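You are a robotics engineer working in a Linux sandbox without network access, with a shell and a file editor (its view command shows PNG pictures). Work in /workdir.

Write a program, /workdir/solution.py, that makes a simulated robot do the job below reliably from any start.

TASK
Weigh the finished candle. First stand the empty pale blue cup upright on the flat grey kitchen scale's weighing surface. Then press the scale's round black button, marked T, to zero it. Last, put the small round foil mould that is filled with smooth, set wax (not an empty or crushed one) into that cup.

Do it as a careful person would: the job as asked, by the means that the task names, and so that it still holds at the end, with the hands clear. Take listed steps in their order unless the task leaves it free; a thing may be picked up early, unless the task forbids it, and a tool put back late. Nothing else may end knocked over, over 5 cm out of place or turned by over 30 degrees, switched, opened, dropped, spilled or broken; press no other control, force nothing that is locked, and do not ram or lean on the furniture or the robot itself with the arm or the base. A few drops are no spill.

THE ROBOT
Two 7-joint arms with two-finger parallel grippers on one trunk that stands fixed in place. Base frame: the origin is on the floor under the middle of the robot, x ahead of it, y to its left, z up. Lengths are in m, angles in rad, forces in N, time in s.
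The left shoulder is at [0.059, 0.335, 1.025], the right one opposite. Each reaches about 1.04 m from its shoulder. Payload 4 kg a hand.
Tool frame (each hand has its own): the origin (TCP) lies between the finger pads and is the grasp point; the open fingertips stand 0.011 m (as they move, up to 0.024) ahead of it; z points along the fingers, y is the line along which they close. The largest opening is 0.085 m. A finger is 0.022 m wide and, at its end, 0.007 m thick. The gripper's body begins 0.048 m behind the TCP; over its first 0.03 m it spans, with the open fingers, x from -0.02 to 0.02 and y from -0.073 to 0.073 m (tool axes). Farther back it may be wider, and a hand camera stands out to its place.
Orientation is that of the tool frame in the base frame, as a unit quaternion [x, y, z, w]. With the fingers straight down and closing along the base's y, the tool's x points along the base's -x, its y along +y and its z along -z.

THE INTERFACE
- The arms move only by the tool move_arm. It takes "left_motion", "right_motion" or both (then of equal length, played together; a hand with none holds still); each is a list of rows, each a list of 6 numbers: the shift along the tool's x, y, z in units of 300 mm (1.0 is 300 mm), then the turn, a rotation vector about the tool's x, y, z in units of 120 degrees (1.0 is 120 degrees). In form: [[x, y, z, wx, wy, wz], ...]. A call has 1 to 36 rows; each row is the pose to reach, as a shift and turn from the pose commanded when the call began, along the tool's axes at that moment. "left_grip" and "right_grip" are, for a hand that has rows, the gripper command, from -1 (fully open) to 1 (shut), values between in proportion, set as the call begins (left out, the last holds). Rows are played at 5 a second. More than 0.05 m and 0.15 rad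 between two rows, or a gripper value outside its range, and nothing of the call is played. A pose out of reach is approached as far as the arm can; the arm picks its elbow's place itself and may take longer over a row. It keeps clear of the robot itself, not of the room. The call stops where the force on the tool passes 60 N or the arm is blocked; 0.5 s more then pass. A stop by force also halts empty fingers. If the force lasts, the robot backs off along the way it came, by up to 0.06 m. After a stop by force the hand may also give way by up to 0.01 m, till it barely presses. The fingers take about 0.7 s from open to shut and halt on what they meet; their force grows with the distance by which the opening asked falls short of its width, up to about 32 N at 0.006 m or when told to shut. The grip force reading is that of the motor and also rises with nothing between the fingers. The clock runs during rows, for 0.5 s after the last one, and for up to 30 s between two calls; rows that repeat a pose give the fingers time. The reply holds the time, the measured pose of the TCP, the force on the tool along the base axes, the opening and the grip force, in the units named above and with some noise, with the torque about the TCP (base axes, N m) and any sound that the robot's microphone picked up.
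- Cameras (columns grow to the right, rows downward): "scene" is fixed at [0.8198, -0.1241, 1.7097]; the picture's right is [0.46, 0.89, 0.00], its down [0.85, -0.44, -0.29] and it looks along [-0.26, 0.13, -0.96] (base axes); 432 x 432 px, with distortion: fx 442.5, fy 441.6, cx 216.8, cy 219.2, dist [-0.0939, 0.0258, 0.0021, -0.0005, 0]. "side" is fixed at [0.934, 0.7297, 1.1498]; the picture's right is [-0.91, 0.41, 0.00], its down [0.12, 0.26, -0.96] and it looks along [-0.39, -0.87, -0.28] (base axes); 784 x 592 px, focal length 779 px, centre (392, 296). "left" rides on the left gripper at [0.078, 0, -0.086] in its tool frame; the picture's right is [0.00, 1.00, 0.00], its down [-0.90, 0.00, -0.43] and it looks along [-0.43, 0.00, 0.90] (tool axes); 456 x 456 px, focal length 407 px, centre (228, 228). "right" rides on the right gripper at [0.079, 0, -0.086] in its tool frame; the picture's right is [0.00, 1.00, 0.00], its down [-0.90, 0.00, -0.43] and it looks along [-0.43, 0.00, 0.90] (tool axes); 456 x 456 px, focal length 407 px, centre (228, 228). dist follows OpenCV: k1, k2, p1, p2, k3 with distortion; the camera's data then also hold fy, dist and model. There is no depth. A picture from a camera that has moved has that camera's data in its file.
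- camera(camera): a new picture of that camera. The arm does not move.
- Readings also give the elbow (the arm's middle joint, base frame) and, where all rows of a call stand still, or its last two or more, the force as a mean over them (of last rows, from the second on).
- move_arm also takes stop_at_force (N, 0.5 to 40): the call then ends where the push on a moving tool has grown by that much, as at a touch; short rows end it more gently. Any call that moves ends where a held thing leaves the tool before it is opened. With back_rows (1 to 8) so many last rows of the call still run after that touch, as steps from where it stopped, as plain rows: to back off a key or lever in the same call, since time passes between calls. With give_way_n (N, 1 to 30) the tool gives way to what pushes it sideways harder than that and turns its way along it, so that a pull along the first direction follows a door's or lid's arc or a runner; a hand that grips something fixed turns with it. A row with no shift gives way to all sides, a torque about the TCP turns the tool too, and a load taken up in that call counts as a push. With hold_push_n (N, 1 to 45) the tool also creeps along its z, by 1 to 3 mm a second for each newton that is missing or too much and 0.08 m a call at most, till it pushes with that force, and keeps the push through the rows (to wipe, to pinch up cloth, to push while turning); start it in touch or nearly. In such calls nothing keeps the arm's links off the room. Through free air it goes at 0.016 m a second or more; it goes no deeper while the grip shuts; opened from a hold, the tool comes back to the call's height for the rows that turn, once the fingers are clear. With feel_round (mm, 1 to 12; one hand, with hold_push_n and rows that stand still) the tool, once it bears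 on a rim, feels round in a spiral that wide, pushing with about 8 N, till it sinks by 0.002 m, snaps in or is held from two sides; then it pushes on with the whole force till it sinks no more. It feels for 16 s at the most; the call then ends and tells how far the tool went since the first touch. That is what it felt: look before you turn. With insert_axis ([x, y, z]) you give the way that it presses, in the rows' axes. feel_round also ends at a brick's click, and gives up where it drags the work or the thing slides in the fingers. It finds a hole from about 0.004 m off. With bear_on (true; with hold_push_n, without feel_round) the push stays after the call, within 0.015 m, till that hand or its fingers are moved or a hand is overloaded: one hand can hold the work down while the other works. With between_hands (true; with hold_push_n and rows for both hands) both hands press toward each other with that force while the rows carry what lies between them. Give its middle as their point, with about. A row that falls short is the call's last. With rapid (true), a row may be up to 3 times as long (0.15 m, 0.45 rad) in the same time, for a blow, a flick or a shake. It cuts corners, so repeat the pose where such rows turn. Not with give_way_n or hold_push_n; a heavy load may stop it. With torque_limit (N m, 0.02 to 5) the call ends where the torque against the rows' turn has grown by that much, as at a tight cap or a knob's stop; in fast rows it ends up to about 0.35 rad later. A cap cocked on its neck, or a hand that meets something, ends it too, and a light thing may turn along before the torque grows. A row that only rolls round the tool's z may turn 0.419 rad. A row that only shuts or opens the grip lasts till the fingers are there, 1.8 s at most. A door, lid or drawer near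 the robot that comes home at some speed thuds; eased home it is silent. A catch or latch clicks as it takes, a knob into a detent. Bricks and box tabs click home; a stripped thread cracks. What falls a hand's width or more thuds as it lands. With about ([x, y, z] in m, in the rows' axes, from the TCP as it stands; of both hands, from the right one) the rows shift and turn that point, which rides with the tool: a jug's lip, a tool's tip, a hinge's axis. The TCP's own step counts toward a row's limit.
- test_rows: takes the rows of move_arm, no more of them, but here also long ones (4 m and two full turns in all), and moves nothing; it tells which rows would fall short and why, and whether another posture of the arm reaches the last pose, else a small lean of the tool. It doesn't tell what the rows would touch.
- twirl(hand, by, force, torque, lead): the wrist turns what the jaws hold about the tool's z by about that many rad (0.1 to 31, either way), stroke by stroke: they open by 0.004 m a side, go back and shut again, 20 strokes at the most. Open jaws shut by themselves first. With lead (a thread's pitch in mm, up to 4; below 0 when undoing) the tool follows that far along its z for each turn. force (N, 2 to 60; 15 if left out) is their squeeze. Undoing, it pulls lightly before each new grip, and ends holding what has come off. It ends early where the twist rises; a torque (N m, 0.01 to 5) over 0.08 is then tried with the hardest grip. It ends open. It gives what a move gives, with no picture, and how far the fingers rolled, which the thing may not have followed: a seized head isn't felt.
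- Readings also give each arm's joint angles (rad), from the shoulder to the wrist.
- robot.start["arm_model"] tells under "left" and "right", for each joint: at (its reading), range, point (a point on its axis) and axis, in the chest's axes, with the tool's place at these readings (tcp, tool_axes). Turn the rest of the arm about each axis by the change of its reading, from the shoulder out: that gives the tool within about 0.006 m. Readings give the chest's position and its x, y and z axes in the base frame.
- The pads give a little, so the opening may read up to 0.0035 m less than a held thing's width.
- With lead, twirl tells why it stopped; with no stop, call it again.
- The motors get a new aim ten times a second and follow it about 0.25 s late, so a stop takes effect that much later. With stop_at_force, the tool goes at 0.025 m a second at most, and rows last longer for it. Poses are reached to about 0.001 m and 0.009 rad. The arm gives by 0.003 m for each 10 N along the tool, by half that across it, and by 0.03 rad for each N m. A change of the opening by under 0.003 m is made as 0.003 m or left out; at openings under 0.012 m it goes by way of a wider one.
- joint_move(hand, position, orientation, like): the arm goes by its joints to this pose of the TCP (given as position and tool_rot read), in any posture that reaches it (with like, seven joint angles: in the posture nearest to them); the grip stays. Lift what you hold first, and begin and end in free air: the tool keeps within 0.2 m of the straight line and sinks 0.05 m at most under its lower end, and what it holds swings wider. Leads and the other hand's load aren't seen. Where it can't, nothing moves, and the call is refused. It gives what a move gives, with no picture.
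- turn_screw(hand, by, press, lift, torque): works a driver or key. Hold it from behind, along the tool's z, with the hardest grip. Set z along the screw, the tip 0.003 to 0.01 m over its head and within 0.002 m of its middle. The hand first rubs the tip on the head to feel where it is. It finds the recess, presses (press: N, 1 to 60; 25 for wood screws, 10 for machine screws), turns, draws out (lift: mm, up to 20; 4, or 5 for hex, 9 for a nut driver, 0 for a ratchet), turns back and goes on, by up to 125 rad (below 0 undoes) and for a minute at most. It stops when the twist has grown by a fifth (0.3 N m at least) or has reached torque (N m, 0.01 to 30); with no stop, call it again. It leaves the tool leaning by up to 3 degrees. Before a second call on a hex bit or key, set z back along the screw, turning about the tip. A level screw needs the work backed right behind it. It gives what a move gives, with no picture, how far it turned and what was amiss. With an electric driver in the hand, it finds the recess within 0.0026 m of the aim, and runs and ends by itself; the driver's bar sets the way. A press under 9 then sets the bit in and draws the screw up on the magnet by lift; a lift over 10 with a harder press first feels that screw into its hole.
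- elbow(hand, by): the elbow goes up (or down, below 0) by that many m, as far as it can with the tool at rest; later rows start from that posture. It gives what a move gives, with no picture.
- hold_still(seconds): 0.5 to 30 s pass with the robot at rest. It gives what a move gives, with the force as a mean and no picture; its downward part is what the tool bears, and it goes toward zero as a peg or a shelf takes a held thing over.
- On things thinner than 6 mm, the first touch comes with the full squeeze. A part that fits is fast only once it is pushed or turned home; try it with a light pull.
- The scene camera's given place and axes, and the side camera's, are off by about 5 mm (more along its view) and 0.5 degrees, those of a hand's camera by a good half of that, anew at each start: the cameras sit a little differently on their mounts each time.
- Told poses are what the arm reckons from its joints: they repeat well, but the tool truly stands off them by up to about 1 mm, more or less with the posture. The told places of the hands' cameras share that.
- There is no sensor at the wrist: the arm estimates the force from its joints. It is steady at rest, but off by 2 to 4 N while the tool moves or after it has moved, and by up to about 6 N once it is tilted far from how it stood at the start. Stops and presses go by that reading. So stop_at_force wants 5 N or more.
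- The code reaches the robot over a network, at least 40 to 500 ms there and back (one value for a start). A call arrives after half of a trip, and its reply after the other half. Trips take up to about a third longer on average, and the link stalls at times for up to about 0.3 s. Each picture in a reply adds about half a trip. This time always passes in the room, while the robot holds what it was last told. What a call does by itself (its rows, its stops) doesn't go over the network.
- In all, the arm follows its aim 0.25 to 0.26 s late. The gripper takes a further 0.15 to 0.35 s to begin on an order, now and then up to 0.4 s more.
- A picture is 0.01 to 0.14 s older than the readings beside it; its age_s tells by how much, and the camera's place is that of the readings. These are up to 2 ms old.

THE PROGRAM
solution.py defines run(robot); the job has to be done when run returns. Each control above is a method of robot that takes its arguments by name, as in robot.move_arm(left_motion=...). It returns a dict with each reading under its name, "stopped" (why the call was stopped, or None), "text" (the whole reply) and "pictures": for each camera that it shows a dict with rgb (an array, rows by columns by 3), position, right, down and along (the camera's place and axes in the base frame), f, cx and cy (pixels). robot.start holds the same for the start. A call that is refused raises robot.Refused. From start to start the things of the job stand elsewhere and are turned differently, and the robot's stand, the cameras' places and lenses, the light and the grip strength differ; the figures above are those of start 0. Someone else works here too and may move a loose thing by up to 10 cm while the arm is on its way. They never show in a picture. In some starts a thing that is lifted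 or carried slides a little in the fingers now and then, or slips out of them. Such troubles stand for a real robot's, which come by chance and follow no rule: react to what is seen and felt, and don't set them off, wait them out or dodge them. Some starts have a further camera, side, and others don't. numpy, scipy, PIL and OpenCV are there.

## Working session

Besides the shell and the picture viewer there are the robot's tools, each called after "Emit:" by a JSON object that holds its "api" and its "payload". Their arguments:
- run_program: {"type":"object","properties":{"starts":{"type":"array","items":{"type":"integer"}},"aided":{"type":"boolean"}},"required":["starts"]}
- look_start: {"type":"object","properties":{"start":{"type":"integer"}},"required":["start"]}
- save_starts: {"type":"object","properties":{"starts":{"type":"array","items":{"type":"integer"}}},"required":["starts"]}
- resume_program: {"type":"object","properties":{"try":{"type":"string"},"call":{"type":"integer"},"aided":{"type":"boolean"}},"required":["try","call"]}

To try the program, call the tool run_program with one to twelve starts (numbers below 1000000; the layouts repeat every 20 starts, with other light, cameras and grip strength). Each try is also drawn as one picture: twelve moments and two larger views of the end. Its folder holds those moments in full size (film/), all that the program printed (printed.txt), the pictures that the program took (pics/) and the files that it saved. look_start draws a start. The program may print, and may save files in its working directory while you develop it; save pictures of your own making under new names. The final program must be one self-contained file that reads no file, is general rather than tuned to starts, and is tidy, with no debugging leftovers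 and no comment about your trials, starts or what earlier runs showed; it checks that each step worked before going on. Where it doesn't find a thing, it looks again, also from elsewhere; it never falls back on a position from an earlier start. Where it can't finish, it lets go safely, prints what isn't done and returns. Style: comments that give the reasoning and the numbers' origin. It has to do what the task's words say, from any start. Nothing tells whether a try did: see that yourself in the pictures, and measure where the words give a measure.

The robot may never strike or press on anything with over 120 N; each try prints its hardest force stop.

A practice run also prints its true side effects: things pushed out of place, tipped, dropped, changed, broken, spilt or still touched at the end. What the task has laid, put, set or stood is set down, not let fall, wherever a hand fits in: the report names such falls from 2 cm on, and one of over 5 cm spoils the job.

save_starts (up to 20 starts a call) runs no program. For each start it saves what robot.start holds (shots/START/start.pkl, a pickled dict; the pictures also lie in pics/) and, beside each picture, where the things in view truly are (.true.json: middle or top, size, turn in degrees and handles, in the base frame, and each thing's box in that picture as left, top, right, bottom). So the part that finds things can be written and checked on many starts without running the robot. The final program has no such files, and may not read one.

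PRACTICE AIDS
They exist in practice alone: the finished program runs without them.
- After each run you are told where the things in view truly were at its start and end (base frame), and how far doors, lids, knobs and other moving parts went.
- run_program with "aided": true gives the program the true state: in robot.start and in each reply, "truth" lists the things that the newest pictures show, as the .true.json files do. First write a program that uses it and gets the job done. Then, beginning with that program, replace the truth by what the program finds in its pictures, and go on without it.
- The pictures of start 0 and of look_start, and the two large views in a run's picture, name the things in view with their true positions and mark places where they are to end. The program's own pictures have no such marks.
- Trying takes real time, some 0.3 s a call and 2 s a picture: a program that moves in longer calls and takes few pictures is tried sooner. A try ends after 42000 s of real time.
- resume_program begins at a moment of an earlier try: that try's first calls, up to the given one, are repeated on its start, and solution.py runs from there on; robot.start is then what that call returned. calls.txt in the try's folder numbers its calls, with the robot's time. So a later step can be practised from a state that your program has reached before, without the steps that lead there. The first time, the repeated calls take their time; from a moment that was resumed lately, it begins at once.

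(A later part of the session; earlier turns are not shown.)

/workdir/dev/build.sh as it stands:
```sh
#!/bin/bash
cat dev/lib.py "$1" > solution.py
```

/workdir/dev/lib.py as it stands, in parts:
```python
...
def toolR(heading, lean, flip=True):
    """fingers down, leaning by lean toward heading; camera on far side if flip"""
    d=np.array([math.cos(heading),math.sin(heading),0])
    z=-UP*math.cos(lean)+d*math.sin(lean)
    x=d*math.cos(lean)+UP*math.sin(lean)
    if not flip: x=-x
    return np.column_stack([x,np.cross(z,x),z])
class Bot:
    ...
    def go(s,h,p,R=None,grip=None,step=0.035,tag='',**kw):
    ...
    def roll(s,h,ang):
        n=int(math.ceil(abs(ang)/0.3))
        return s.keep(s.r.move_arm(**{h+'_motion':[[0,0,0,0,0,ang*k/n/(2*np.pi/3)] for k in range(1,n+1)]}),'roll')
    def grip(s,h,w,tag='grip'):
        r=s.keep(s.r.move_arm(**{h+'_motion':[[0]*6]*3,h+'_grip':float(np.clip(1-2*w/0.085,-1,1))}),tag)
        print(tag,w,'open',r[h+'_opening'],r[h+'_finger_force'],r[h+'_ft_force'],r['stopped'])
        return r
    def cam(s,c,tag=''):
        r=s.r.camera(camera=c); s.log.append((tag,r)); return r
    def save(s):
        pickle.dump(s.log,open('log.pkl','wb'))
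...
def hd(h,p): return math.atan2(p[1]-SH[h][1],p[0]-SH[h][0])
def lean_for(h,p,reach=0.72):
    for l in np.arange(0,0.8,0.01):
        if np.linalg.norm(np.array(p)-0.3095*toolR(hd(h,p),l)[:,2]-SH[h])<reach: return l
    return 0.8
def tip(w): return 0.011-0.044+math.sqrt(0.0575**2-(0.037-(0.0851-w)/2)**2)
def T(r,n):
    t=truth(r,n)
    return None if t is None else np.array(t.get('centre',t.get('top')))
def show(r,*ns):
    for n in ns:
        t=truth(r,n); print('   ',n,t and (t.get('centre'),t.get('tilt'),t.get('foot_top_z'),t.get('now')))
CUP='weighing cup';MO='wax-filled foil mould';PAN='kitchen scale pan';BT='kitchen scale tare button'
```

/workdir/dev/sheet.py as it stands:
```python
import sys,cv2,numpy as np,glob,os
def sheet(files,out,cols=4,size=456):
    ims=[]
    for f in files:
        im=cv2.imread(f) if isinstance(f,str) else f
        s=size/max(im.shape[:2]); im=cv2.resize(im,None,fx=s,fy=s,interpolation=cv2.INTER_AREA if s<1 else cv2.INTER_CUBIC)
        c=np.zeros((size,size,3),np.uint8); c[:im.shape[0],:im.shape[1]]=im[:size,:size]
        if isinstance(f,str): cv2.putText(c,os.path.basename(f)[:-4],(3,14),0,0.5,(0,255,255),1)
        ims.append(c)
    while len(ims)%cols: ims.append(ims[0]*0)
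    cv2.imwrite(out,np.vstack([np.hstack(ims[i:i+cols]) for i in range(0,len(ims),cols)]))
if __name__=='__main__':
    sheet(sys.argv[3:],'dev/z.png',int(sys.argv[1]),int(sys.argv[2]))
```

```bash
cd /workdir; grep -v -E '^(right_|chest|left_(elbow|joint|tool|wrist)|left joints)' runs/004_start4/printed.txt | cut -c1-230 | head -130; python3 dev/sheet.py 6 300 $(ls runs/004_start4/pics/*.png | tail -n +5)
```

```text
park right -> [ 0.35 -0.45  1.1 ] got [0.3495, -0.4504, 1.0998] F [-0.8, 1.9, 0.1] open 0.0852 0.1 stop None t 2.9 []
lean 0.4
scale left -> [ 0.6573 -0.0431  1.0071] got [0.6557, -0.0442, 1.0059] F [0.5, 2.2, 2.6] open 0.0852 0.1 stop None t 8.8 []
    weighing cup ([0.627, 0.127, 0.794], 0, [0.764, 0.824], None)
    wax-filled foil mould ([0.717, 0.182, 0.771], 0, [0.764, 0.778], None)
cup left -> [0.5575 0.1525 0.999 ] got [0.5575, 0.1524, 0.9984] F [-0.1, 1.4, -0.1] open 0.0852 0.0 stop None t 11.2 []
    weighing cup ([0.627, 0.127, 0.794], 0, [0.764, 0.824], None)
    wax-filled foil mould ([0.717, 0.182, 0.771], 0, [0.764, 0.778], None)
cup left -> [0.6087 0.1337 0.8701] got [0.6088, 0.1348, 0.8698] F [-0.2, 0.7, 0.9] open 0.0852 0.0 stop None t 13.0 []
    weighing cup ([0.615, 0.074, 0.794], 0, [0.764, 0.824], None)
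    wax-filled foil mould ([0.717, 0.182, 0.771], 0, [0.764, 0.778], None)
cup left -> [0.604  0.078  0.8516] got [0.6043, 0.0781, 0.8512] F [-0.7, 2.0, 1.3] open 0.0852 0.0 stop None t 14.2 []
cup left -> [0.6187 0.0727 0.8148] got [0.6194, 0.0719, 0.8156] F [0.3, 1.8, 1.6] open 0.0852 0.0 stop None t 15.6 []
    weighing cup ([0.609, 0.053, 0.794], 0, [0.764, 0.824], None)
    wax-filled foil mould ([0.717, 0.182, 0.771], 0, [0.764, 0.778], None)
grip 0.076 open 0.0763 0.1 [-0.3, 1.8, 1.5] None
    weighing cup ([0.609, 0.053, 0.794], 0, [0.764, 0.824], None)
    wax-filled foil mould ([0.717, 0.182, 0.771], 0, [0.764, 0.778], None)
lift left -> [0.6187 0.0727 0.8498] got [0.618, 0.072, 0.8507] F [2.0, 1.9, 0.9] open 0.0763 0.0 stop None t 18.9 []
    weighing cup ([0.609, 0.053, 0.794], 0, [0.764, 0.824], None)
    wax-filled foil mould ([0.717, 0.182, 0.771], 0, [0.764, 0.778], None)
carry left -> [ 0.7713 -0.102   0.8498] got [0.7726, -0.1003, 0.8485] F [-0.1, 1.3, -0.6] open 0.0763 0.1 stop None t 22.3 []
    weighing cup ([0.609, 0.053, 0.794], 0, [0.764, 0.824], None)
    wax-filled foil mould ([0.717, 0.182, 0.771], 0, [0.764, 0.778], None)
down left -> [ 0.7713 -0.102   0.8268] got [0.7714, -0.103, 0.8268] F [0.5, 0.8, -0.3] open 0.0763 0.1 stop None t 25.3 []
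clock: 25.3
left_position: [0.7714, -0.103, 0.8268]
left_ft_force: [0.5, 0.8, -0.3]
left_opening: 0.0763
left_finger_force: 0.1
    weighing cup ([0.609, 0.053, 0.794], 0, [0.764, 0.824], None)
    wax-filled foil mould ([0.717, 0.182, 0.771], 0, [0.764, 0.778], None)
grip 0.085 open 0.0852 0.0 [1.1, 0.8, -1.2] None
    weighing cup ([0.609, 0.053, 0.794], 0, [0.764, 0.824], None)
    wax-filled foil mould ([0.717, 0.182, 0.771], 0, [0.764, 0.778], None)
off left -> [ 0.7514 -0.0898  0.8881] got [0.751, -0.089, 0.8877] F [-1.2, 0.7, -0.1] open 0.0852 0.1 stop None t 28.9 []
    weighing cup ([0.609, 0.053, 0.794], 0, [0.764, 0.824], None)
    wax-filled foil mould ([0.717, 0.182, 0.771], 0, [0.764, 0.778], None)
scale left -> [ 0.6573 -0.0431  1.0071] got [0.6563, -0.0427, 1.0065] F [1.3, 0.9, 0.2] open 0.0852 0.1 stop None t 30.7 []
    weighing cup ([0.609, 0.053, 0.794], 0, [0.764, 0.824], None)
    wax-filled foil mould ([0.717, 0.182, 0.771], 0, [0.764, 0.778], None)
lean 0.21
button left -> [ 0.6555 -0.1481  0.8892] got [0.6563, -0.1481, 0.8903] F [0.8, 0.3, 0.6] open 0.0852 0.0 stop None t 32.7 []
    weighing cup ([0.609, 0.053, 0.794], 0, [0.764, 0.824], None)
    wax-filled foil mould ([0.717, 0.182, 0.771], 0, [0.764, 0.778], None)
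grip 0.0 open 0.0 20.3 [0.7, -0.4, -0.3] None
button left -> [ 0.6684 -0.1586  0.821 ] got [0.6691, -0.1584, 0.8217] F [0.4, -0.2, 1.4] open 0.0 20.7 stop None t 36.3 []
    weighing cup ([0.609, 0.053, 0.794], 0, [0.764, 0.824], None)
    wax-filled foil mould ([0.717, 0.182, 0.771], 0, [0.764, 0.778], None)
press left -> [ 0.6684 -0.1586  0.799 ] got [0.6689, -0.1587, 0.8082] F [-0.2, -0.1, 1.7] open 0.0 28.1 stop stopped in row 21 (left hand): the force on the tool changed by as much as was asked; the commanded pose now lies on the 
clock: 41.4
left_position: [0.6689, -0.1587, 0.8082]
left_ft_force: [-0.2, -0.1, 1.7]
left_opening: 0.0
left_finger_force: 28.1
heard: click
stopped in row 21 (left hand): the force on the tool changed by as much as was asked; the commanded pose now lies on the row's line, as far along as the tool got
    kitchen scale tare button ([0.664, -0.155, 0.782], None, None, 0.0011)
button left -> [ 0.6555 -0.1481  0.8892] got [0.6546, -0.1479, 0.8873] F [0.4, -0.3, -2.0] open 0.0 20.1 stop None t 42.6 []
clock: 42.6
left_position: [0.6546, -0.1479, 0.8873]
left_ft_force: [0.4, -0.3, -2.0]
left_opening: 0.0
left_finger_force: 20.1
grip 0.085 open 0.0852 0.1 [0.0, -0.6, -1.5] None
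    weighing cup ([0.609, 0.053, 0.794], 0, [0.764, 0.824], None)
    wax-filled foil mould ([0.717, 0.182, 0.771], 0, [0.764, 0.778], None)
button left -> [ 0.6255 -0.1181  0.9492] got [0.6258, -0.1184, 0.9496] F [0.9, 0.0, 1.1] open 0.0852 0.1 stop None t 46.4 []
    weighing cup ([0.609, 0.053, 0.794], 0, [0.764, 0.824], None)
    wax-filled foil mould ([0.717, 0.182, 0.771], 0, [0.764, 0.778], None)
mould left -> [0.6411 0.1997 0.9552] got [0.6418, 0.1989, 0.9554] F [-0.6, 2.0, 0.0] open 0.0852 0.1 stop None t 49.9 []
    weighing cup ([0.609, 0.053, 0.794], 0, [0.764, 0.824], None)
    wax-filled foil mould ([0.717, 0.182, 0.771], 0, [0.764, 0.778], None)
mould left -> [0.6867 0.1891 0.8447] got [0.6862, 0.1888, 0.8455] F [-2.4, 2.5, -1.9] open 0.0852 0.1 stop None t 52.3 []
    weighing cup ([0.609, 0.053, 0.794], 0, [0.764, 0.824], None)
    wax-filled foil mould ([0.717, 0.182, 0.771], 0, [0.764, 0.778], None)
grip 0.06 open 0.06 0.0 [-2.3, 2.5, -1.5] None
mould left -> [0.7084 0.184  0.813 ] got [0.7085, 0.1844, 0.8127] F [-0.5, 0.9, -1.5] open 0.06 0.2 stop None t 55.2 []
mould left -> [0.7084 0.184  0.793 ] got [0.7086, 0.1843, 0.793] F [0.3, 0.7, -1.7] open 0.06 0.0 stop None t 56.6 []
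    weighing cup ([0.609, 0.053, 0.794], 0, [0.764, 0.824], None)
    wax-filled foil mould ([0.717, 0.182, 0.771], 0, [0.764, 0.778], None)
grip 0.042 open 0.042 0.0 [0.2, 0.8, -1.7] None
grip 0.039 open 0.0393 0.0 [0.3, 0.9, -1.7] None
grip 0.036 open 0.0384 18.9 [0.2, 0.9, -1.8] None
    weighing cup ([0.609, 0.053, 0.794], 0, [0.764, 0.824], None)
    wax-filled foil mould ([0.717, 0.182, 0.771], 0, [0.764, 0.778], None)
lift left -> [0.7084 0.184  0.828 ] got [0.708, 0.1847, 0.8272] F [-1.6, 0.9, 0.7] open 0.0384 19.2 stop None t 63.2 []
    weighing cup ([0.609, 0.053, 0.794], 0, [0.764, 0.824], None)
    wax-filled foil mould ([0.717, 0.183, 0.805], 0, [0.798, 0.812], None)
lift left -> [0.7084 0.184  0.883 ] got [0.7084, 0.1839, 0.8833] F [0.2, -0.1, -0.1] open 0.0384 18.2 stop None t 64.8 []
over left -> [0.5879 0.0639 0.8622] got [0.5878, 0.0643, 0.8619] F [0.1, 2.7, -1.4] open 0.0384 18.5 stop None t 67.4 []
    weighing cup ([0.609, 0.053, 0.794], 0, [0.764, 0.824], None)
    wax-filled foil mould ([0.596, 0.06, 0.84], 0, [0.833, 0.847], None)
over left -> [0.5983 0.0585 0.8346] got [0.598, 0.0584, 0.835] F [0.7, 1.4, 0.7] open 0.0384 18.4 stop None t 69.5 []
    weighing cup ([0.609, 0.053, 0.794], 0, [0.764, 0.824], None)
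    wax-filled foil mould ([0.606, 0.055, 0.813], 0, [0.805, 0.82], None)
in left -> [0.6052 0.055  0.8161] got [0.6052, 0.0544, 0.8156] F [1.1, 0.7, 0.5] open 0.0384 18.8 stop None t 71.5 []
    weighing cup ([0.609, 0.053, 0.794], 0, [0.764, 0.824], None)
    wax-filled foil mould ([0.613, 0.051, 0.793], 0, [0.786, 0.8], None)
grip 0.042 open 0.0388 0.1 [1.4, 0.8, 0.7] None
clock: 73.5
left_position: [0.6057, 0.0548, 0.8163]
left_ft_force: [1.4, 0.8, 0.7]
left_mean force: [1.34, 0.64, 0.68]
left_opening: 0.0388
left_finger_force: 0.1
    weighing cup ([0.608, 0.054, 0.794], 0, [0.764, 0.824], None)
    wax-filled foil mould ([0.613, 0.051, 0.793], 0, [0.786, 0.8], None)
grip 0.03 open 0.0384 32.9 [1.8, 0.5, 0.4] None
    weighing cup ([0.608, 0.054, 0.794], 0, [0.764, 0.824], None)
    wax-filled foil mould ([0.614, 0.051, 0.793], 0, [0.785, 0.8], None)
out left -> [0.5775 0.0692 0.8898] got [0.5772, 0.0687, 0.8898] F [-0.4, 1.3, 0.0] open 0.0384 33.3 stop None t 78.1 []
    weighing cup ([0.608, 0.054, 0.794], 0, [0.764, 0.824], None)
    wax-filled foil mould ([0.585, 0.065, 0.866], 0, [0.859, 0.873], None)
scale left -> [ 0.6573 -0.0431  1.0071] got [0.6579, -0.0431, 1.0067] F [0.4, 1.8, -1.1] open 0.0852 0.1 stop None t 80.3 []
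    weighing cup ([0.61, 0.045, 0.794], 0, [0.764, 0.824], None)
    wax-filled foil mould ([0.612, 0.043, 0.775], 180, [0.768, 0.782], None)
```

View /workdir/dev/z.png

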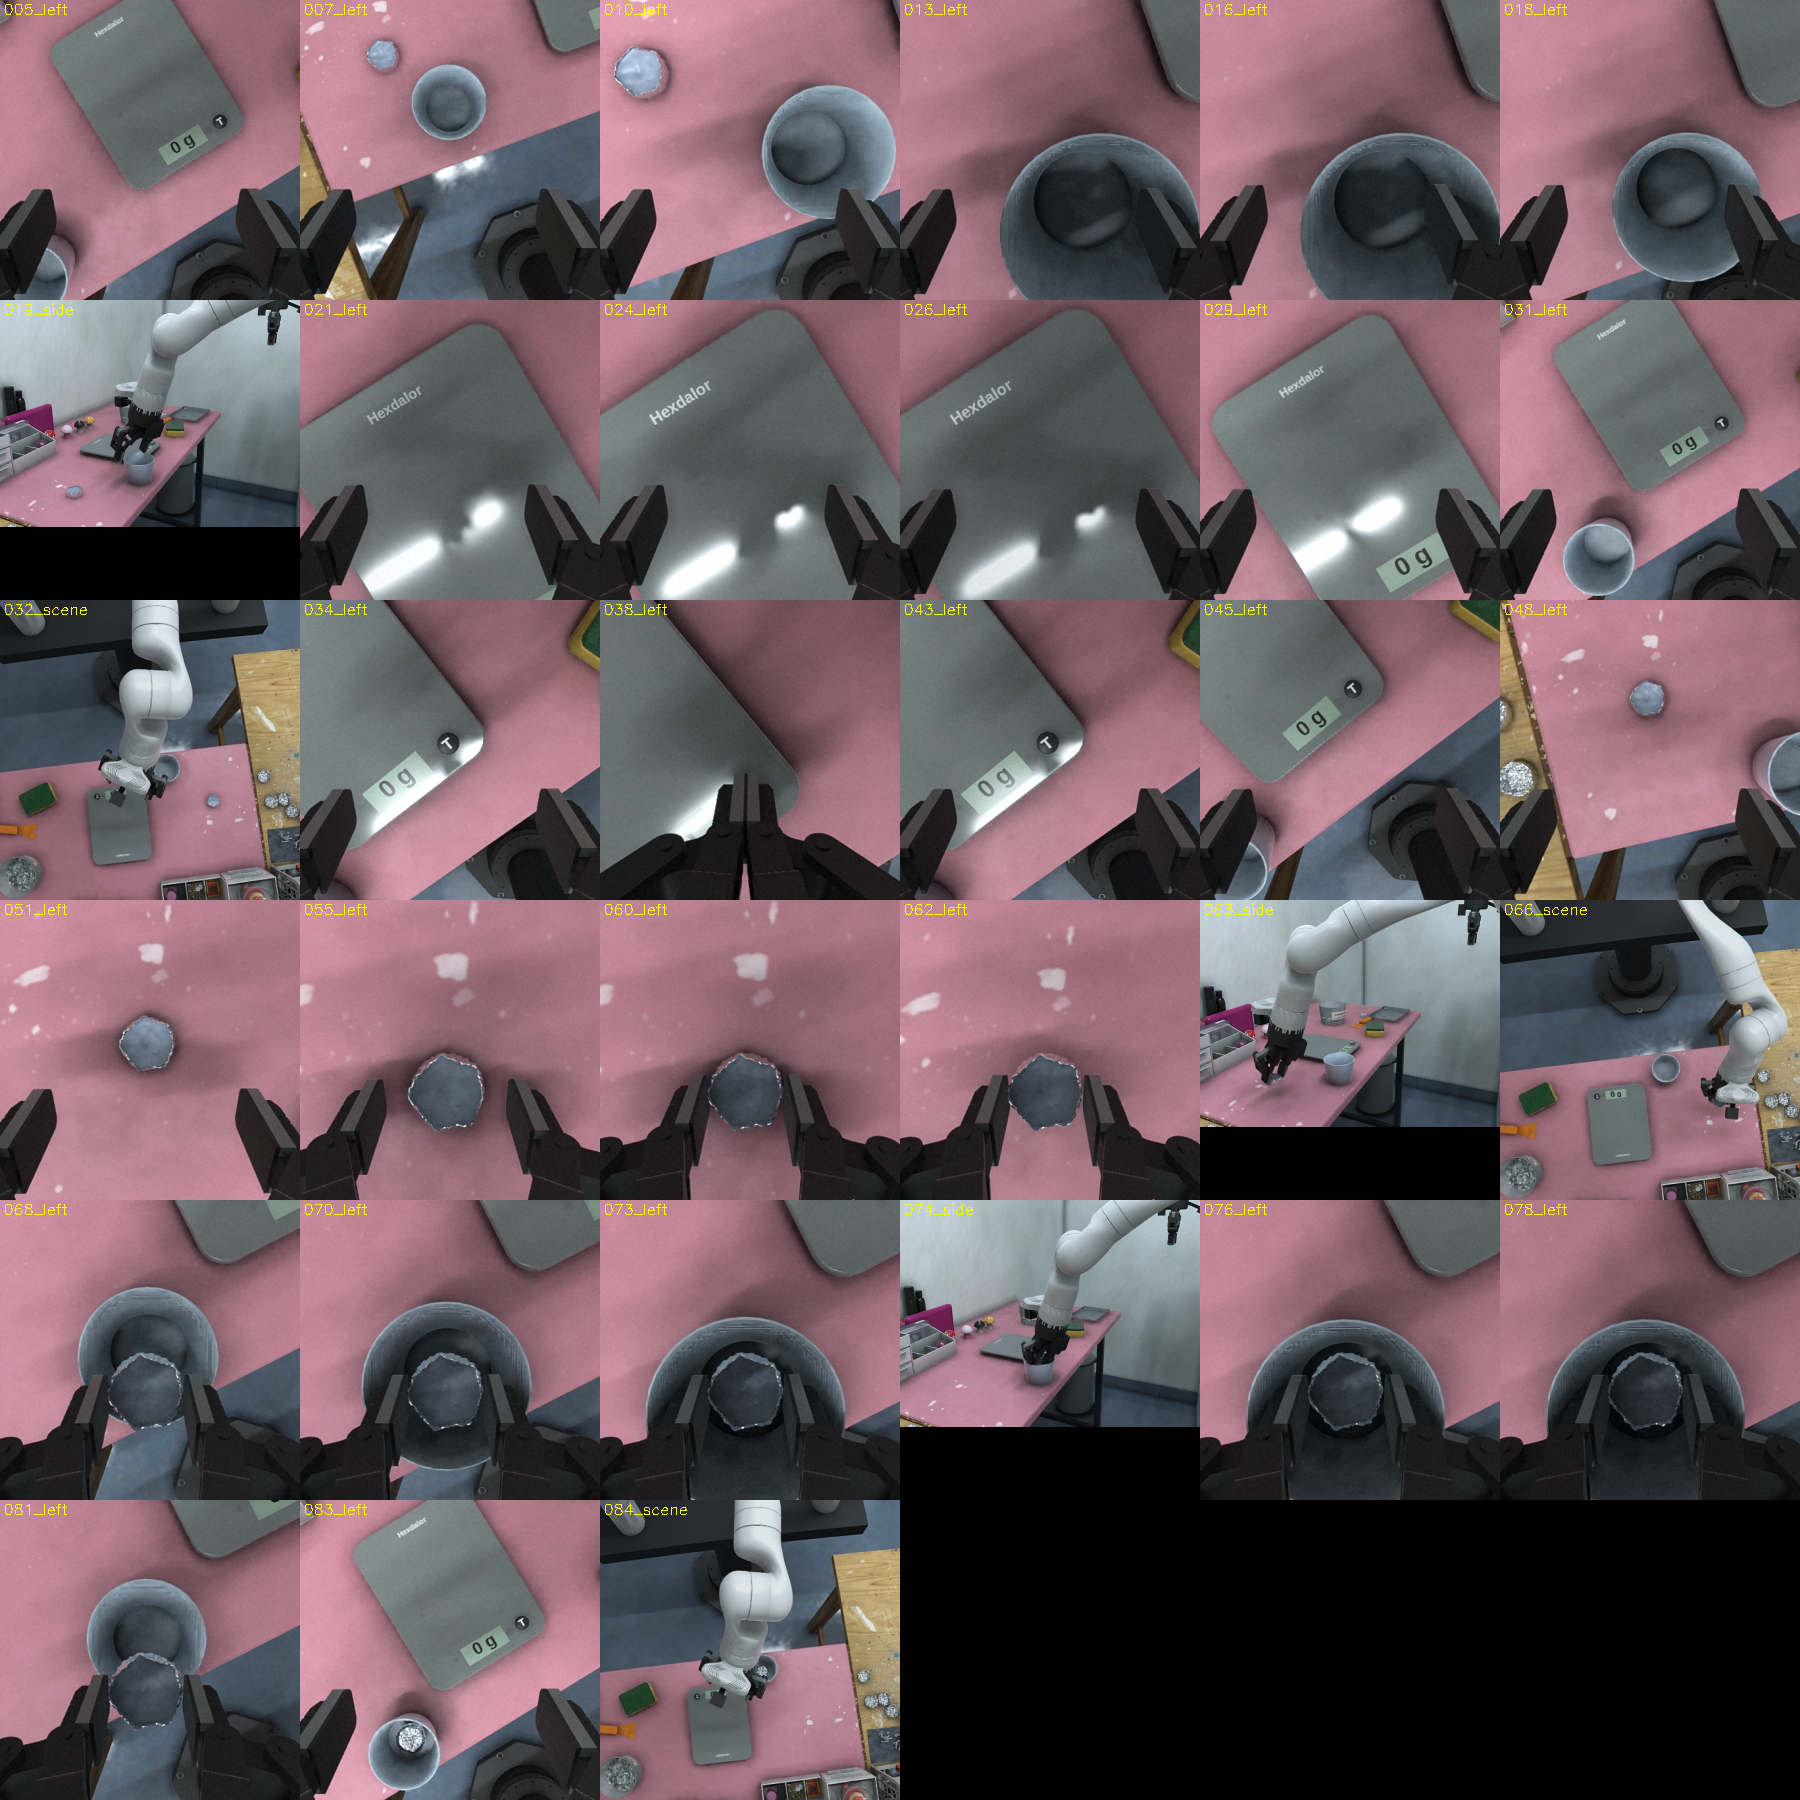

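```bash
cd /workdir; cat > dev/e4.py <<'E'
def run(robot):
    b=Bot(robot); h='left'
    s=robot.start
    cup,m,pan,bt=T(s,CUP),T(s,MO),T(s,PAN),T(s,BT)
    b.go('right',[0.35,-0.45,1.1],tag='park')
    b.roll('left',-np.pi)
    def look(c='left'):
        r=b.cam(c); show(r,CUP,MO); return r
    def steady(n):
        p=T(b.cam('left'),n)
        while True:
            q=T(robot.hold_still(seconds=0.5),n)
            if np.linalg.norm(p-q)<0.001: return q
            p=q
    l=lean_for(h,pan+[0,0,0.06]); print('lean',l)
    while True:
        R=toolR(hd(h,cup),l); g=cup+[0,0,0.03]+R[:,2]*0.010
        b.go(h,g-R[:,2]*0.045,R,tag='cup'); c=steady(CUP)
        if np.linalg.norm(c-cup)<0.002: break
        cup=c
    b.go(h,g,R,tag='cup',step=0.01); look()
    for w in (0.080,0.077): b.grip(h,w)
    look()
    b.go(h,g+[0,0,0.035],R,tag='lift',step=0.01); look(); b.cam('side')
    R=toolR(hd(h,pan),l); g=pan+[0,0,0.06]+R[:,2]*0.010
    b.go(h,g+[0,0,0.017],R,tag='carry',step=0.02); look()
    r=b.go(h,g+[0,0,-0.006],R,tag='down',step=0.002,stop_at_force=5); look()
    b.grip(h,0.085); look()
    b.go(h,g-R[:,2]*0.06,R,tag='off',step=0.015); look()
    R=toolR(hd(h,pan),0.45)
    b.go(h,pan+[-0.018,0,0]-R[:,2]*0.25,R,tag='scale'); look(); b.cam('scene')
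    lb=lean_for(h,bt+[0,0,0.03]); R=toolR(hd(h,bt),lb); print('lean',lb)
    g=bt+[0,0,0.002]-R@[-0.011 if lb>0.05 else 0,0,tip(0)]
    b.go(h,g-R[:,2]*0.12,R,tag='button'); look()
    b.grip(h,0.0)
    b.go(h,g+[0,0,0.006],R,tag='button'); look()
    for dz in (0.002,0.0,-0.001,-0.002,-0.003,-0.004,-0.005,-0.006):
        r=b.go(h,g+[0,0,dz],R,tag='press'); show(r,BT); print(r.get('heard'))
        if r[h+'_ft_force'][2]>15: break
    r=b.go(h,g-R[:,2]*0.12,R,tag='button'); print(r.get('heard'))
    b.grip(h,0.085); look()
    # mould
    while True:
        R=toolR(hd(h,m),l); g=m+[0,0,0.001]-R[:,2]*tip(0.039)
        b.go(h,g-R[:,2]*0.12,R,tag='mould'); 
        b.go(h,g-R[:,2]*0.04,R,tag='mould'); c=steady(MO)
        if np.linalg.norm(c-m)<0.002: break
        m=c
    b.grip(h,0.06)
    b.go(h,g,R,tag='mould',step=0.005); look()
    for w in (0.036,0.040,0.036,0.041,0.036,0.042,0.042,0.036,0.043,0.036,0.044,0.036,0.046,0.036): b.grip(h,w)
    look()
    b.go(h,g+[0,0,0.035],R,tag='lift',step=0.01); look(); 
    b.go(h,g+[0,0,0.09],R,tag='lift',step=0.02)
    cup=T(b.cam('scene'),CUP)
    R=toolR(hd(h,cup),l)
    g=cup+[0,0,0.03-0.018]-R[:,2]*0.011
    b.go(h,g-R[:,2]*0.05,R,tag='over',step=0.02); look()
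    b.go(h,g-R[:,2]*0.02,R,tag='over',step=0.01); look()
    b.go(h,g,R,tag='in',step=0.004,stop_at_force=5); look(); b.cam('side')
    for w in (0.042,0.044,0.047):
        r=b.grip(h,w); print(r.get('heard')); r=look()
        if T(r,MO)[2]<cup[2]-0.015: break
    b.grip(h,0.03); look()
    b.go(h,g-R[:,2]*0.08,R,tag='out',step=0.01); look()
    R=toolR(hd(h,pan),0.45)
    b.go(h,pan+[-0.018,0,0]-R[:,2]*0.25,R,tag='scale',grip=-1); look(); b.cam('scene')
    b.save()
E
dev/build.sh dev/e4.py
```

```text
(no output)
```

Emit:
{"api": "run_program", "payload": {"starts": [4,6], "aided": true}}

```text
start 4: the program ran to its end; ended at 104 s after 85 calls; force stops 0; side effects: none; picture: runs/005_start4/film.png
truly, at the start (base frame, m): weighing cup middle [0.627, 0.127, 0.794], turned 1.0 degrees; kitchen scale pan top [0.768, -0.1, 0.782], turned -90.0 degrees; kitchen scale tare button middle [0.664, -0.155, 0.783], slid to -0.0 (shut 0.0, open 0.002); wax-filled foil mould middle [0.717, 0.182, 0.771], turned 155.0 degrees; sponge middle [0.65, -0.33, 0.78]; kitchen scale middle [0.75, -0.1, 0.773], turned -90.0 degrees; plastic wax scraper middle [0.735, -0.411, 0.771], turned 80.0 degrees; foil mould middle [0.664, 0.345, 0.767], turned 58.0 degrees
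truly, at the end (base frame, m): weighing cup middle [0.609, 0.205, 0.794], turned 2.0 degrees; kitchen scale pan top [0.768, -0.1, 0.782], turned -90.0 degrees; kitchen scale tare button middle [0.664, -0.155, 0.783], slid to -0.0 (shut 0.0, open 0.002); wax-filled foil mould middle [0.615, 0.204, 0.775], turned 159.0 degrees; kitchen scale middle [0.75, -0.1, 0.773], turned -90.0 degrees; sponge middle [0.65, -0.33, 0.78]; pink lip balm pot middle [0.963, 0.025, 0.786], turned -90.0 degrees; small ink pad middle [0.962, 0.055, 0.777], turned -90.0 degrees; pink toadstool figurine middle [0.985, -0.122, 0.787], turned -50.0 degrees; paper clip box middle [0.962, 0.094, 0.778], turned -90.0 degrees; red toadstool figurine middle [1.005, -0.055, 0.787], turned -90.0 degrees; black toadstool figurine middle [0.98, -0.19, 0.787], turned -10.0 degrees; flower snow globe middle [0.968, 0.228, 0.914], turned -90.0 degrees; matchbox middle [0.96, 0.144, 0.777], turned -90.0 degrees; clear card case middle [1.012, 0.096, 0.819], turned -90.0 degrees; yellow toadstool figurine middle [0.975, -0.245, 0.787], turned 30.0 degrees
truly, parts that move: kitchen scale tare button slides from 0 (shut) to 2 (open) mm: -0 at the start, -0 to 2 on the way, -0 at the end; upper organiser drawer slides from 0 (shut) to 85 (open) mm: 0 at the start, 0 to 0 on the way, 0 at the end; lower organiser drawer slides from 0 (shut) to 85 (open) mm: 0 at the start, 0 to 0 on the way, 0 at the end
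435 0.2 [0.0, -0.2, 1.3] None
grip 0.036 open 0.0388 18.8 [0.0, -0.1, 1.2] None
grip 0.044 open 0.0444 0.0 [0.1, -0.1, 1.4] None
grip 0.036 open 0.0384 16.7 [0.1, -1.0, 4.3] None
grip 0.046 open 0.0464 0.0 [0.0, -0.7, 1.8] None
grip 0.036 open 0.0384 16.4 [-0.4, -0.5, 1.6] None
    weighing cup ([0.612, 0.204, 0.794], 0, [0.764, 0.824], None)
    wax-filled foil mould ([0.717, 0.183, 0.771], 0, [0.764, 0.778], None)
lift left -> [0.7084 0.184  0.828 ] got [0.7083, 0.184, 0.8281] F [-0.3, 1.2, -1.3] open 0.0384 16.6 stop None t 86.3 []
    weighing cup ([0.612, 0.204, 0.794], 0, [0.764, 0.824], None)
    wax-filled foil mould ([0.717, 0.182, 0.807], 0, [0.799, 0.814], None)
lift left -> [0.7084 0.184  0.883 ] got [0.7081, 0.1831, 0.8832] F [0.2, 1.7, -1.8] open 0.0384 16.7 stop None t 88.4 []
over left -> [0.5889 0.2095 0.8622] got [0.5887, 0.2096, 0.8627] F [-0.5, 0.3, -1.0] open 0.0384 16.9 stop None t 90.7 []
    weighing cup ([0.612, 0.204, 0.794], 0, [0.764, 0.824], None)
    wax-filled foil mould ([0.597, 0.208, 0.84], 1, [0.833, 0.848], None)
over left -> [0.6003 0.2068 0.8346] got [0.6007, 0.2069, 0.8337] F [-0.9, 1.0, -0.9] open 0.0384 16.9 stop None t 92.3 []
    weighing cup ([0.612, 0.204, 0.794], 0, [0.764, 0.824], None)
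    wax-filled foil mould ([0.61, 0.205, 0.812], 0, [0.805, 0.819], None)
in left -> [0.6078 0.205  0.8161] got [0.6077, 0.2044, 0.8164] F [0.0, 0.7, -2.1] open 0.0384 18.2 stop None t 94.7 []
    weighing cup ([0.612, 0.204, 0.794], 0, [0.764, 0.824], None)
    wax-filled foil mould ([0.616, 0.203, 0.795], 0, [0.788, 0.802], None)
grip 0.042 open 0.042 0.0 [0.2, 0.8, -1.8] None
None
    weighing cup ([0.609, 0.205, 0.794], 0, [0.764, 0.824], None)
    wax-filled foil mould ([0.615, 0.204, 0.775], 0, [0.768, 0.782], None)
grip 0.03 open 0.0287 0.1 [-0.2, 0.9, -2.1] None
    weighing cup ([0.609, 0.205, 0.794], 0, [0.764, 0.824], None)
    wax-filled foil mould ([0.615, 0.204, 0.775], 0, [0.768, 0.782], None)
out left -> [0.5775 0.2122 0.8898] got [0.5777, 0.2121, 0.8896] F [-0.2, -0.4, 1.2] open 0.0287 0.1 stop None t 101.3 []
    weighing cup ([0.609, 0.205, 0.794], 0, [0.764, 0.824], None)
    wax-filled foil mould ([0.615, 0.204, 0.775], 0, [0.768, 0.782], None)
scale left -> [ 0.6573 -0.0431  1.0071] got [0.6593, -0.0425, 1.0047] F [0.3, 1.1, -1.1] open 0.0852 0.1 stop None t 103.9 []
    weighing cup ([0.609, 0.205, 0.794], 0, [0.764, 0.824], None)
    wax-filled foil mould ([0.615, 0.204, 0.775], 0, [0.768, 0.782], None)

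start 6: the program ran to its end; ended at 96 s after 82 calls; force stops 0; side effects: none; picture: runs/005_start6/film.png
truly, at the start (base frame, m): weighing cup middle [0.63, 0.187, 0.794], turned 110.0 degrees; kitchen scale pan top [0.718, -0.05, 0.782], turned -90.0 degrees; kitchen scale tare button middle [0.614, -0.105, 0.783], slid to -0.0 (shut 0.0, open 0.002); wax-filled foil mould middle [0.783, 0.141, 0.771], turned -97.0 degrees; sponge middle [0.6, -0.28, 0.78]; kitchen scale middle [0.7, -0.05, 0.773], turned -90.0 degrees; plastic wax scraper middle [0.685, -0.361, 0.771], turned 80.0 degrees; wax pellet tub middle [0.81, -0.34, 0.802], turned -90.0 degrees
truly, at the end (base frame, m): weighing cup middle [0.719, -0.052, 0.812], turned 95.0 degrees; kitchen scale pan top [0.718, -0.05, 0.782], turned -90.0 degrees; kitchen scale tare button middle [0.614, -0.105, 0.783], slid to -0.0 (shut 0.0, open 0.002); wax-filled foil mould middle [0.783, 0.141, 0.771], turned -95.0 degrees; kitchen scale middle [0.7, -0.05, 0.773], turned -90.0 degrees; sponge middle [0.6, -0.28, 0.78]; pink lip balm pot middle [0.913, 0.075, 0.786], turned -90.0 degrees; small ink pad middle [0.912, 0.105, 0.777], turned -90.0 degrees; pink toadstool figurine middle [0.935, -0.072, 0.787], turned -50.0 degrees; paper clip box middle [0.912, 0.144, 0.778], turned -90.0 degrees; red toadstool figurine middle [0.955, -0.005, 0.787], turned -90.0 degrees; black toadstool figurine middle [0.93, -0.14, 0.787], turned -10.0 degrees; flower snow globe middle [0.918, 0.278, 0.914], turned -90.0 degrees; matchbox middle [0.91, 0.194, 0.777], turned -90.0 degrees; clear card case middle [0.962, 0.146, 0.819], turned -90.0 degrees; cooling tray middle [0.62, -0.52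, 0.772], turned -94.0 degrees
truly, parts that move: kitchen scale tare button slides from 0 (shut) to 2 (open) mm: -0 at the start, -0 to 2 on the way, -0 at the end; upper organiser drawer slides from 0 (shut) to 85 (open) mm: 0 at the start, 0 to 0 on the way, 0 at the end; lower organiser drawer slides from 0 (shut) to 85 (open) mm: 0 at the start, 0 to 0 on the way, 0 at the end
0.0444 0.1 [1.0, -1.7, 1.4] None
grip 0.036 open 0.0384 16.6 [0.9, -1.5, 1.5] None
grip 0.046 open 0.0464 0.2 [1.0, -1.5, 1.4] None
grip 0.036 open 0.0384 17.5 [1.1, -1.7, 1.5] None
    weighing cup ([0.72, -0.052, 0.812], 0, [0.782, 0.842], None)
    wax-filled foil mould ([0.783, 0.141, 0.771], 0, [0.764, 0.778], None)
lift left -> [0.7791 0.1421 0.8294] got [0.7793, 0.1419, 0.8305] F [0.5, -2.1, -0.3] open 0.0384 17.5 stop None t 79.0 []
    weighing cup ([0.72, -0.052, 0.812], 0, [0.782, 0.842], None)
    wax-filled foil mould ([0.784, 0.141, 0.807], 0, [0.8, 0.814], None)
lift left -> [0.7791 0.1421 0.8844] got [0.7791, 0.1421, 0.8832] F [1.5, -1.0, 1.3] open 0.0364 0.0 stop stopped in row 3 (left hand): the held thing left the tool; the commanded pose is now the measured one t 80.5 []
over left -> [ 0.7106 -0.0465  0.884 ] got [0.7102, -0.0459, 0.8839] F [1.1, -1.4, 2.3] open 0.0364 0.0 stop None t 83.5 []
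    weighing cup ([0.72, -0.052, 0.812], 0, [0.782, 0.842], None)
    wax-filled foil mould ([0.783, 0.141, 0.771], 0, [0.764, 0.778], None)
over left -> [ 0.7152 -0.0492  0.8545] got [0.7156, -0.0497, 0.8544] F [1.8, 0.2, 1.2] open 0.0364 0.0 stop None t 85.0 []
    weighing cup ([0.72, -0.052, 0.812], 0, [0.782, 0.842], None)
    wax-filled foil mould ([0.783, 0.141, 0.771], 0, [0.764, 0.778], None)
in left -> [ 0.7183 -0.051   0.8348] got [0.7183, -0.0512, 0.8348] F [0.6, 1.2, 1.0] open 0.0364 0.1 stop None t 86.8 []
    weighing cup ([0.72, -0.052, 0.812], 0, [0.782, 0.842], None)
    wax-filled foil mould ([0.783, 0.141, 0.771], 0, [0.764, 0.778], None)
grip 0.042 open 0.0423 0.0 [0.7, 1.1, 1.2] None
None
    weighing cup ([0.719, -0.052, 0.812], 0, [0.782, 0.843], None)
    wax-filled foil mould ([0.783, 0.141, 0.771], 0, [0.764, 0.778], None)
grip 0.03 open 0.03 0.0 [0.7, 1.2, 0.8] None
    weighing cup ([0.719, -0.052, 0.812], 0, [0.782, 0.842], None)
    wax-filled foil mould ([0.783, 0.141, 0.771], 0, [0.764, 0.778], None)
out left -> [ 0.7059 -0.0438  0.9135] got [0.7058, -0.0435, 0.9136] F [1.0, -1.3, 1.5] open 0.03 0.1 stop None t 92.9 []
    weighing cup ([0.719, -0.052, 0.812], 0, [0.782, 0.842], None)
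    wax-filled foil mould ([0.783, 0.141, 0.771], 0, [0.764, 0.778], None)
scale left -> [0.6061 0.0049 1.0071] got [0.6062, 0.0047, 1.0063] F [0.6, 0.0, 1.4] open 0.0853 0.0 stop None t 95.7 []
    weighing cup ([0.719, -0.052, 0.812], 0, [0.782, 0.842], None)
    wax-filled foil mould ([0.783, 0.141, 0.771], 0, [0.764, 0.778], None)
```

```bash
cd /workdir; for r in 005_start4 005_start6; do echo == $r; grep -v 'wax-filled' runs/$r/printed.txt | cut -c1-170 | awk '!(/weighing cup/ && $0==prev){print} /weighing cup/{prev=$0}' | head -62; done; python3 dev/sheet.py 6 300 $(ls runs/005_start6/pics/*.png | tail -n +5| head -24)
```

```text
== 005_start4
park right -> [ 0.35 -0.45  1.1 ] got [0.3499, -0.4502, 1.1002] F [-0.4, 1.8, -0.1] open 0.0852 0.1 stop None t 2.9 []
lean 0.4
cup left -> [0.6142 0.1317 0.8562] got [0.6132, 0.1293, 0.8553] F [0.0, 1.8, 2.1] open 0.0852 0.1 stop None t 9.6 []
cup left -> [0.5977 0.2062 0.8562] got [0.5978, 0.2067, 0.8565] F [-0.3, 1.7, -1.1] open 0.0852 0.0 stop None t 12.1 []
cup left -> [0.6148 0.2021 0.8148] got [0.615, 0.2029, 0.8144] F [-0.9, 1.2, 1.2] open 0.0852 0.0 stop None t 15.8 []
    weighing cup ([0.611, 0.203, 0.794], 0, [0.764, 0.824], None)
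grip 0.08 open 0.0804 0.0 [-0.7, 1.2, 1.2] None
grip 0.077 open 0.0772 0.0 [-0.8, 1.3, 1.2] None
    weighing cup ([0.611, 0.204, 0.794], 0, [0.764, 0.824], None)
lift left -> [0.6148 0.2021 0.8498] got [0.6152, 0.2016, 0.8498] F [-0.6, 1.0, 0.0] open 0.0772 0.1 stop None t 20.4 []
    weighing cup ([0.612, 0.204, 0.794], 0, [0.764, 0.824], None)
carry left -> [ 0.7713 -0.102   0.8498] got [0.7718, -0.1012, 0.8534] F [1.6, 0.0, -0.1] open 0.0772 0.1 stop None t 25.7 []
down left -> [ 0.7713 -0.102   0.8268] got [0.7708, -0.1017, 0.8255] F [0.7, 0.2, 0.6] open 0.0772 0.0 stop None t 29.3 []
grip 0.085 open 0.0852 0.1 [0.8, 0.6, 0.5] None
off left -> [ 0.7514 -0.0898  0.8881] got [0.751, -0.0901, 0.8881] F [0.1, 2.0, 0.0] open 0.0852 0.1 stop None t 33.6 []
scale left -> [ 0.6573 -0.0431  1.0071] got [0.6577, -0.0433, 1.0079] F [0.5, 0.2, 1.0] open 0.0852 0.0 stop None t 35.5 []
lean 0.21
button left -> [ 0.649  -0.1428  0.9284] got [0.6497, -0.1419, 0.9282] F [-0.3, -0.8, -1.0] open 0.0852 0.1 stop None t 37.3 []
grip 0.0 open 0.0 29.5 [-0.4, -0.6, -0.9] None
button left -> [ 0.6684 -0.1586  0.817 ] got [0.669, -0.1577, 0.8164] F [0.6, 0.2, 0.0] open 0.0 29.5 stop None t 41.3 []
press left -> [ 0.6684 -0.1586  0.813 ] got [0.6678, -0.1584, 0.8126] F [0.6, 0.2, 0.1] open 0.0 29.2 stop None t 42.4 []
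    kitchen scale tare button ([0.664, -0.155, 0.783], None, None, -0.0)
None
press left -> [ 0.6684 -0.1586  0.811 ] got [0.669, -0.1588, 0.8115] F [0.0, -0.2, 0.1] open 0.0 28.9 stop None t 43.2 []
    kitchen scale tare button ([0.664, -0.155, 0.783], None, None, -0.0)
None
press left -> [ 0.6684 -0.1586  0.81  ] got [0.6678, -0.1599, 0.8097] F [-1.1, -0.7, 1.1] open 0.0 29.0 stop None t 44.0 []
    kitchen scale tare button ([0.664, -0.155, 0.783], None, None, -0.0)
None
press left -> [ 0.6684 -0.1586  0.809 ] got [0.6679, -0.1583, 0.8103] F [-1.1, 0.4, 1.3] open 0.0 29.5 stop None t 44.8 []
    kitchen scale tare button ([0.664, -0.155, 0.783], None, None, -0.0)
None
press left -> [ 0.6684 -0.1586  0.808 ] got [0.669, -0.1585, 0.8082] F [-0.1, -0.2, 3.5] open 0.0 28.0 stop None t 45.6 []
    kitchen scale tare button ([0.664, -0.155, 0.782], None, None, 0.001)
click
press left -> [ 0.6684 -0.1586  0.807 ] got [0.669, -0.1585, 0.8077] F [-0.4, 0.4, 4.4] open 0.0 27.8 stop None t 46.5 []
    kitchen scale tare button ([0.664, -0.155, 0.782], None, None, 0.0015)
None
press left -> [ 0.6684 -0.1586  0.806 ] got [0.669, -0.1583, 0.8072] F [1.3, 0.2, 6.6] open 0.0 28.2 stop None t 47.5 []
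    kitchen scale tare button ([0.664, -0.155, 0.781], None, None, 0.002)
None
press left -> [ 0.6684 -0.1586  0.805 ] got [0.669, -0.1583, 0.8071] F [0.9, 0.3, 8.3] open 0.0 28.2 stop None t 48.3 []
    kitchen scale tare button ([0.664, -0.155, 0.781], None, None, 0.002)
None
button left -> [ 0.649  -0.1428  0.9284] got [0.648, -0.1431, 0.9229] F [0.0, 1.4, -0.9] open 0.0 29.1 stop None t 49.7 []
None
grip 0.085 open 0.0848 0.1 [0.5, 1.8, -0.7] None
mould left -> [0.6628 0.1946 0.9035] got [0.6618, 0.1938, 0.904] F [0.1, -1.0, -0.5] open 0.0848 0.1 stop None t 54.8 []
mould left -> [0.6932 0.1875 0.8298] got [0.6938, 0.1885, 0.8295] F [-1.3, 0.4, 0.5] open 0.0848 0.0 stop None t 56.0 []
grip 0.06 open 0.06 0.0 [-1.1, 0.6, 0.0] None
mould left -> [0.7084 0.184  0.793 ] got [0.7089, 0.1837, 0.7932] F [0.1, -0.5, 1.2] open 0.06 0.0 stop None t 61.4 []
grip 0.036 open 0.0384 17.9 [-0.1, -0.2, 1.3] None
grip 0.04 open 0.0405 0.0 [-0.1, -0.3, 1.0] None
grip 0.036 open 0.0384 18.3 [-0.1, -0.4, 1.3] None
grip 0.041 open 0.0417 0.0 [-0.1, -0.3, 1.1] None
grip 0.036 open 0.0384 18.0 [0.1, -0.3, 1.3] None
grip 0.042 open 0.0423 0.1 [-0.1, 0.0, 1.4] None
grip 0.042 open 0.0423 0.1 [0.0, -0.2, 1.3] None
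grip 0.036 open 0.0388 18.0 [0.2, -0.3, 1.4] None
grip 0.043 open 0.0435 0.2 [0.0, -0.2, 1.3] None
grip 0.036 open 0.0388 18.8 [0.0, -0.1, 1.2] None
grip 0.044 open 0.0444 0.0 [0.1, -0.1, 1.4] None
== 005_start6
park right -> [ 0.35 -0.45  1.1 ] got [0.3497, -0.4504, 1.1001] F [-0.6, -0.1, -1.1] open 0.0853 0.0 stop None t 2.9 []
lean 0.18
cup left -> [0.6239 0.1886 0.8584] got [0.6241, 0.1873, 0.8584] F [1.1, -0.7, 0.8] open 0.0853 0.0 stop None t 8.9 []
cup left -> [0.6317 0.1866 0.8142] got [0.6299, 0.1864, 0.8132] F [0.5, -1.4, 2.9] open 0.0853 0.0 stop None t 11.7 []
    weighing cup ([0.63, 0.187, 0.794], 0, [0.764, 0.824], None)
grip 0.08 open 0.0804 0.2 [1.8, 0.6, 1.3] None
grip 0.077 open 0.078 0.9 [0.7, -0.5, 0.2] stopped in row 3 (left hand): the held thing left the tool; the commanded pose is now the measured one
    weighing cup ([0.631, 0.187, 0.794], 0, [0.764, 0.825], None)
lift left -> [0.6317 0.1866 0.8492] got [0.6317, 0.1868, 0.8491] F [0.5, -1.7, 0.5] open 0.078 1.3 stop None t 16.9 []
    weighing cup ([0.632, 0.187, 0.83], 0, [0.8, 0.86], None)
carry left -> [ 0.7195 -0.0509  0.8492] got [0.7206, -0.0502, 0.8484] F [0.6, -0.6, 1.9] open 0.078 1.3 stop None t 20.4 []
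    weighing cup ([0.721, -0.051, 0.829], 0, [0.798, 0.859], None)
down left -> [ 0.7195 -0.0509  0.8262] got [0.7195, -0.0516, 0.8281] F [1.3, -2.0, 2.8] open 0.078 2.5 stop None t 23.5 []
    weighing cup ([0.72, -0.052, 0.812], 0, [0.782, 0.842], None)
grip 0.085 open 0.0848 0.1 [1.0, -1.5, 2.3] None
off left -> [ 0.7103 -0.0455  0.8912] got [0.711, -0.0456, 0.8908] F [-0.2, -0.2, 0.3] open 0.0848 0.0 stop None t 27.2 []
scale left -> [0.6061 0.0049 1.0071] got [0.6059, 0.0066, 1.0072] F [1.7, -0.3, 0.6] open 0.0848 0.1 stop None t 29.2 []
lean 0.0
button left -> [ 0.614  -0.105   0.9292] got [0.6136, -0.1052, 0.9292] F [1.2, -0.5, 1.2] open 0.0848 0.0 stop None t 31.7 []
grip 0.0 open 0.0 36.1 [2.2, -1.4, 1.2] None
button left -> [ 0.614  -0.105   0.8152] got [0.6142, -0.1053, 0.8154] F [0.4, -1.3, 0.2] open 0.0 35.6 stop None t 35.5 []
press left -> [ 0.614  -0.105   0.8112] got [0.6136, -0.1053, 0.8114] F [0.1, -1.3, 1.6] open 0.0 35.6 stop None t 36.4 []
    kitchen scale tare button ([0.614, -0.105, 0.783], None, None, -0.0)
None
press left -> [ 0.614  -0.105   0.8092] got [0.6137, -0.1047, 0.8094] F [0.7, 0.1, 2.4] open 0.0 35.6 stop None t 37.2 []
    kitchen scale tare button ([0.614, -0.105, 0.783], None, None, -0.0)
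None
press left -> [ 0.614  -0.105   0.8082] got [0.6149, -0.1051, 0.8084] F [1.1, 0.3, 3.4] open 0.0 35.3 stop None t 38.0 []
    kitchen scale tare button ([0.614, -0.105, 0.783], None, None, -0.0)
None
press left -> [ 0.614  -0.105   0.8072] got [0.614, -0.105, 0.8074] F [0.9, 0.3, 3.3] open 0.0 34.7 stop None t 38.8 []
    kitchen scale tare button ([0.614, -0.105, 0.782], None, None, 0.001)
click
press left -> [ 0.614  -0.105   0.8062] got [0.6138, -0.1049, 0.8068] F [0.6, -1.3, 4.0] open 0.0 35.3 stop None t 39.6 []
    kitchen scale tare button ([0.614, -0.105, 0.781], None, None, 0.0017)
None
press left -> [ 0.614  -0.105   0.8052] got [0.6138, -0.1049, 0.8064] F [-0.2, -0.1, 6.4] open 0.0 34.6 stop None t 40.4 []
    kitchen scale tare button ([0.614, -0.105, 0.781], None, None, 0.002)
None
press left -> [ 0.614  -0.105   0.8042] got [0.6138, -0.1049, 0.8063] F [-1.3, 0.7, 9.5] open 0.0 34.8 stop None t 41.2 []
    kitchen scale tare button ([0.614, -0.105, 0.781], None, None, 0.002)
None
press left -> [ 0.614  -0.105   0.8032] got [0.6138, -0.1049, 0.8063] F [-0.8, 2.2, 13.3] open 0.0 34.7 stop None t 42.0 []
    kitchen scale tare button ([0.614, -0.105, 0.781], None, None, 0.002)
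None
button left -> [ 0.614  -0.105   0.9292] got [0.6141, -0.105, 0.9214] F [0.4, -0.6, 0.3] open 0.0 35.4 stop None t 43.5 []
None
grip 0.085 open 0.0853 0.0 [0.5, -0.7, 1.7] None
mould left -> [0.7583 0.1476 0.9125] got [0.7589, 0.1472, 0.9131] F [0.4, -1.6, 2.6] open 0.0853 0.0 stop None t 48.5 []
mould left -> [0.7721 0.1439 0.8338] got [0.7721, 0.1444, 0.8334] F [0.6, -0.6, 0.2] open 0.0853 0.0 stop None t 49.9 []
grip 0.06 open 0.0604 0.0 [0.6, -0.4, 0.6] None
mould left -> [0.7791 0.1421 0.7944] got [0.7791, 0.1423, 0.7942] F [0.3, -0.5, 1.6] open 0.0604 0.0 stop None t 55.1 []
grip 0.036 open 0.0384 18.3 [0.5, -0.3, 1.8] None
grip 0.04 open 0.0404 0.1 [0.4, -0.4, 1.6] None
grip 0.036 open 0.0384 16.7 [0.4, -0.4, 1.9] None
grip 0.041 open 0.0416 0.1 [0.5, -0.3, 1.9] None
grip 0.036 open 0.0384 16.6 [0.6, -0.3, 1.8] None
grip 0.042 open 0.0423 0.1 [0.4, -0.3, 1.7] None
grip 0.042 open 0.0423 0.1 [0.3, -0.1, 1.7] None
grip 0.036 open 0.0384 16.6 [0.4, -0.3, 1.9] None
grip 0.043 open 0.0436 0.1 [0.4, -0.3, 1.8] None
grip 0.036 open 0.0384 16.7 [0.4, -0.4, 4.0] None
```

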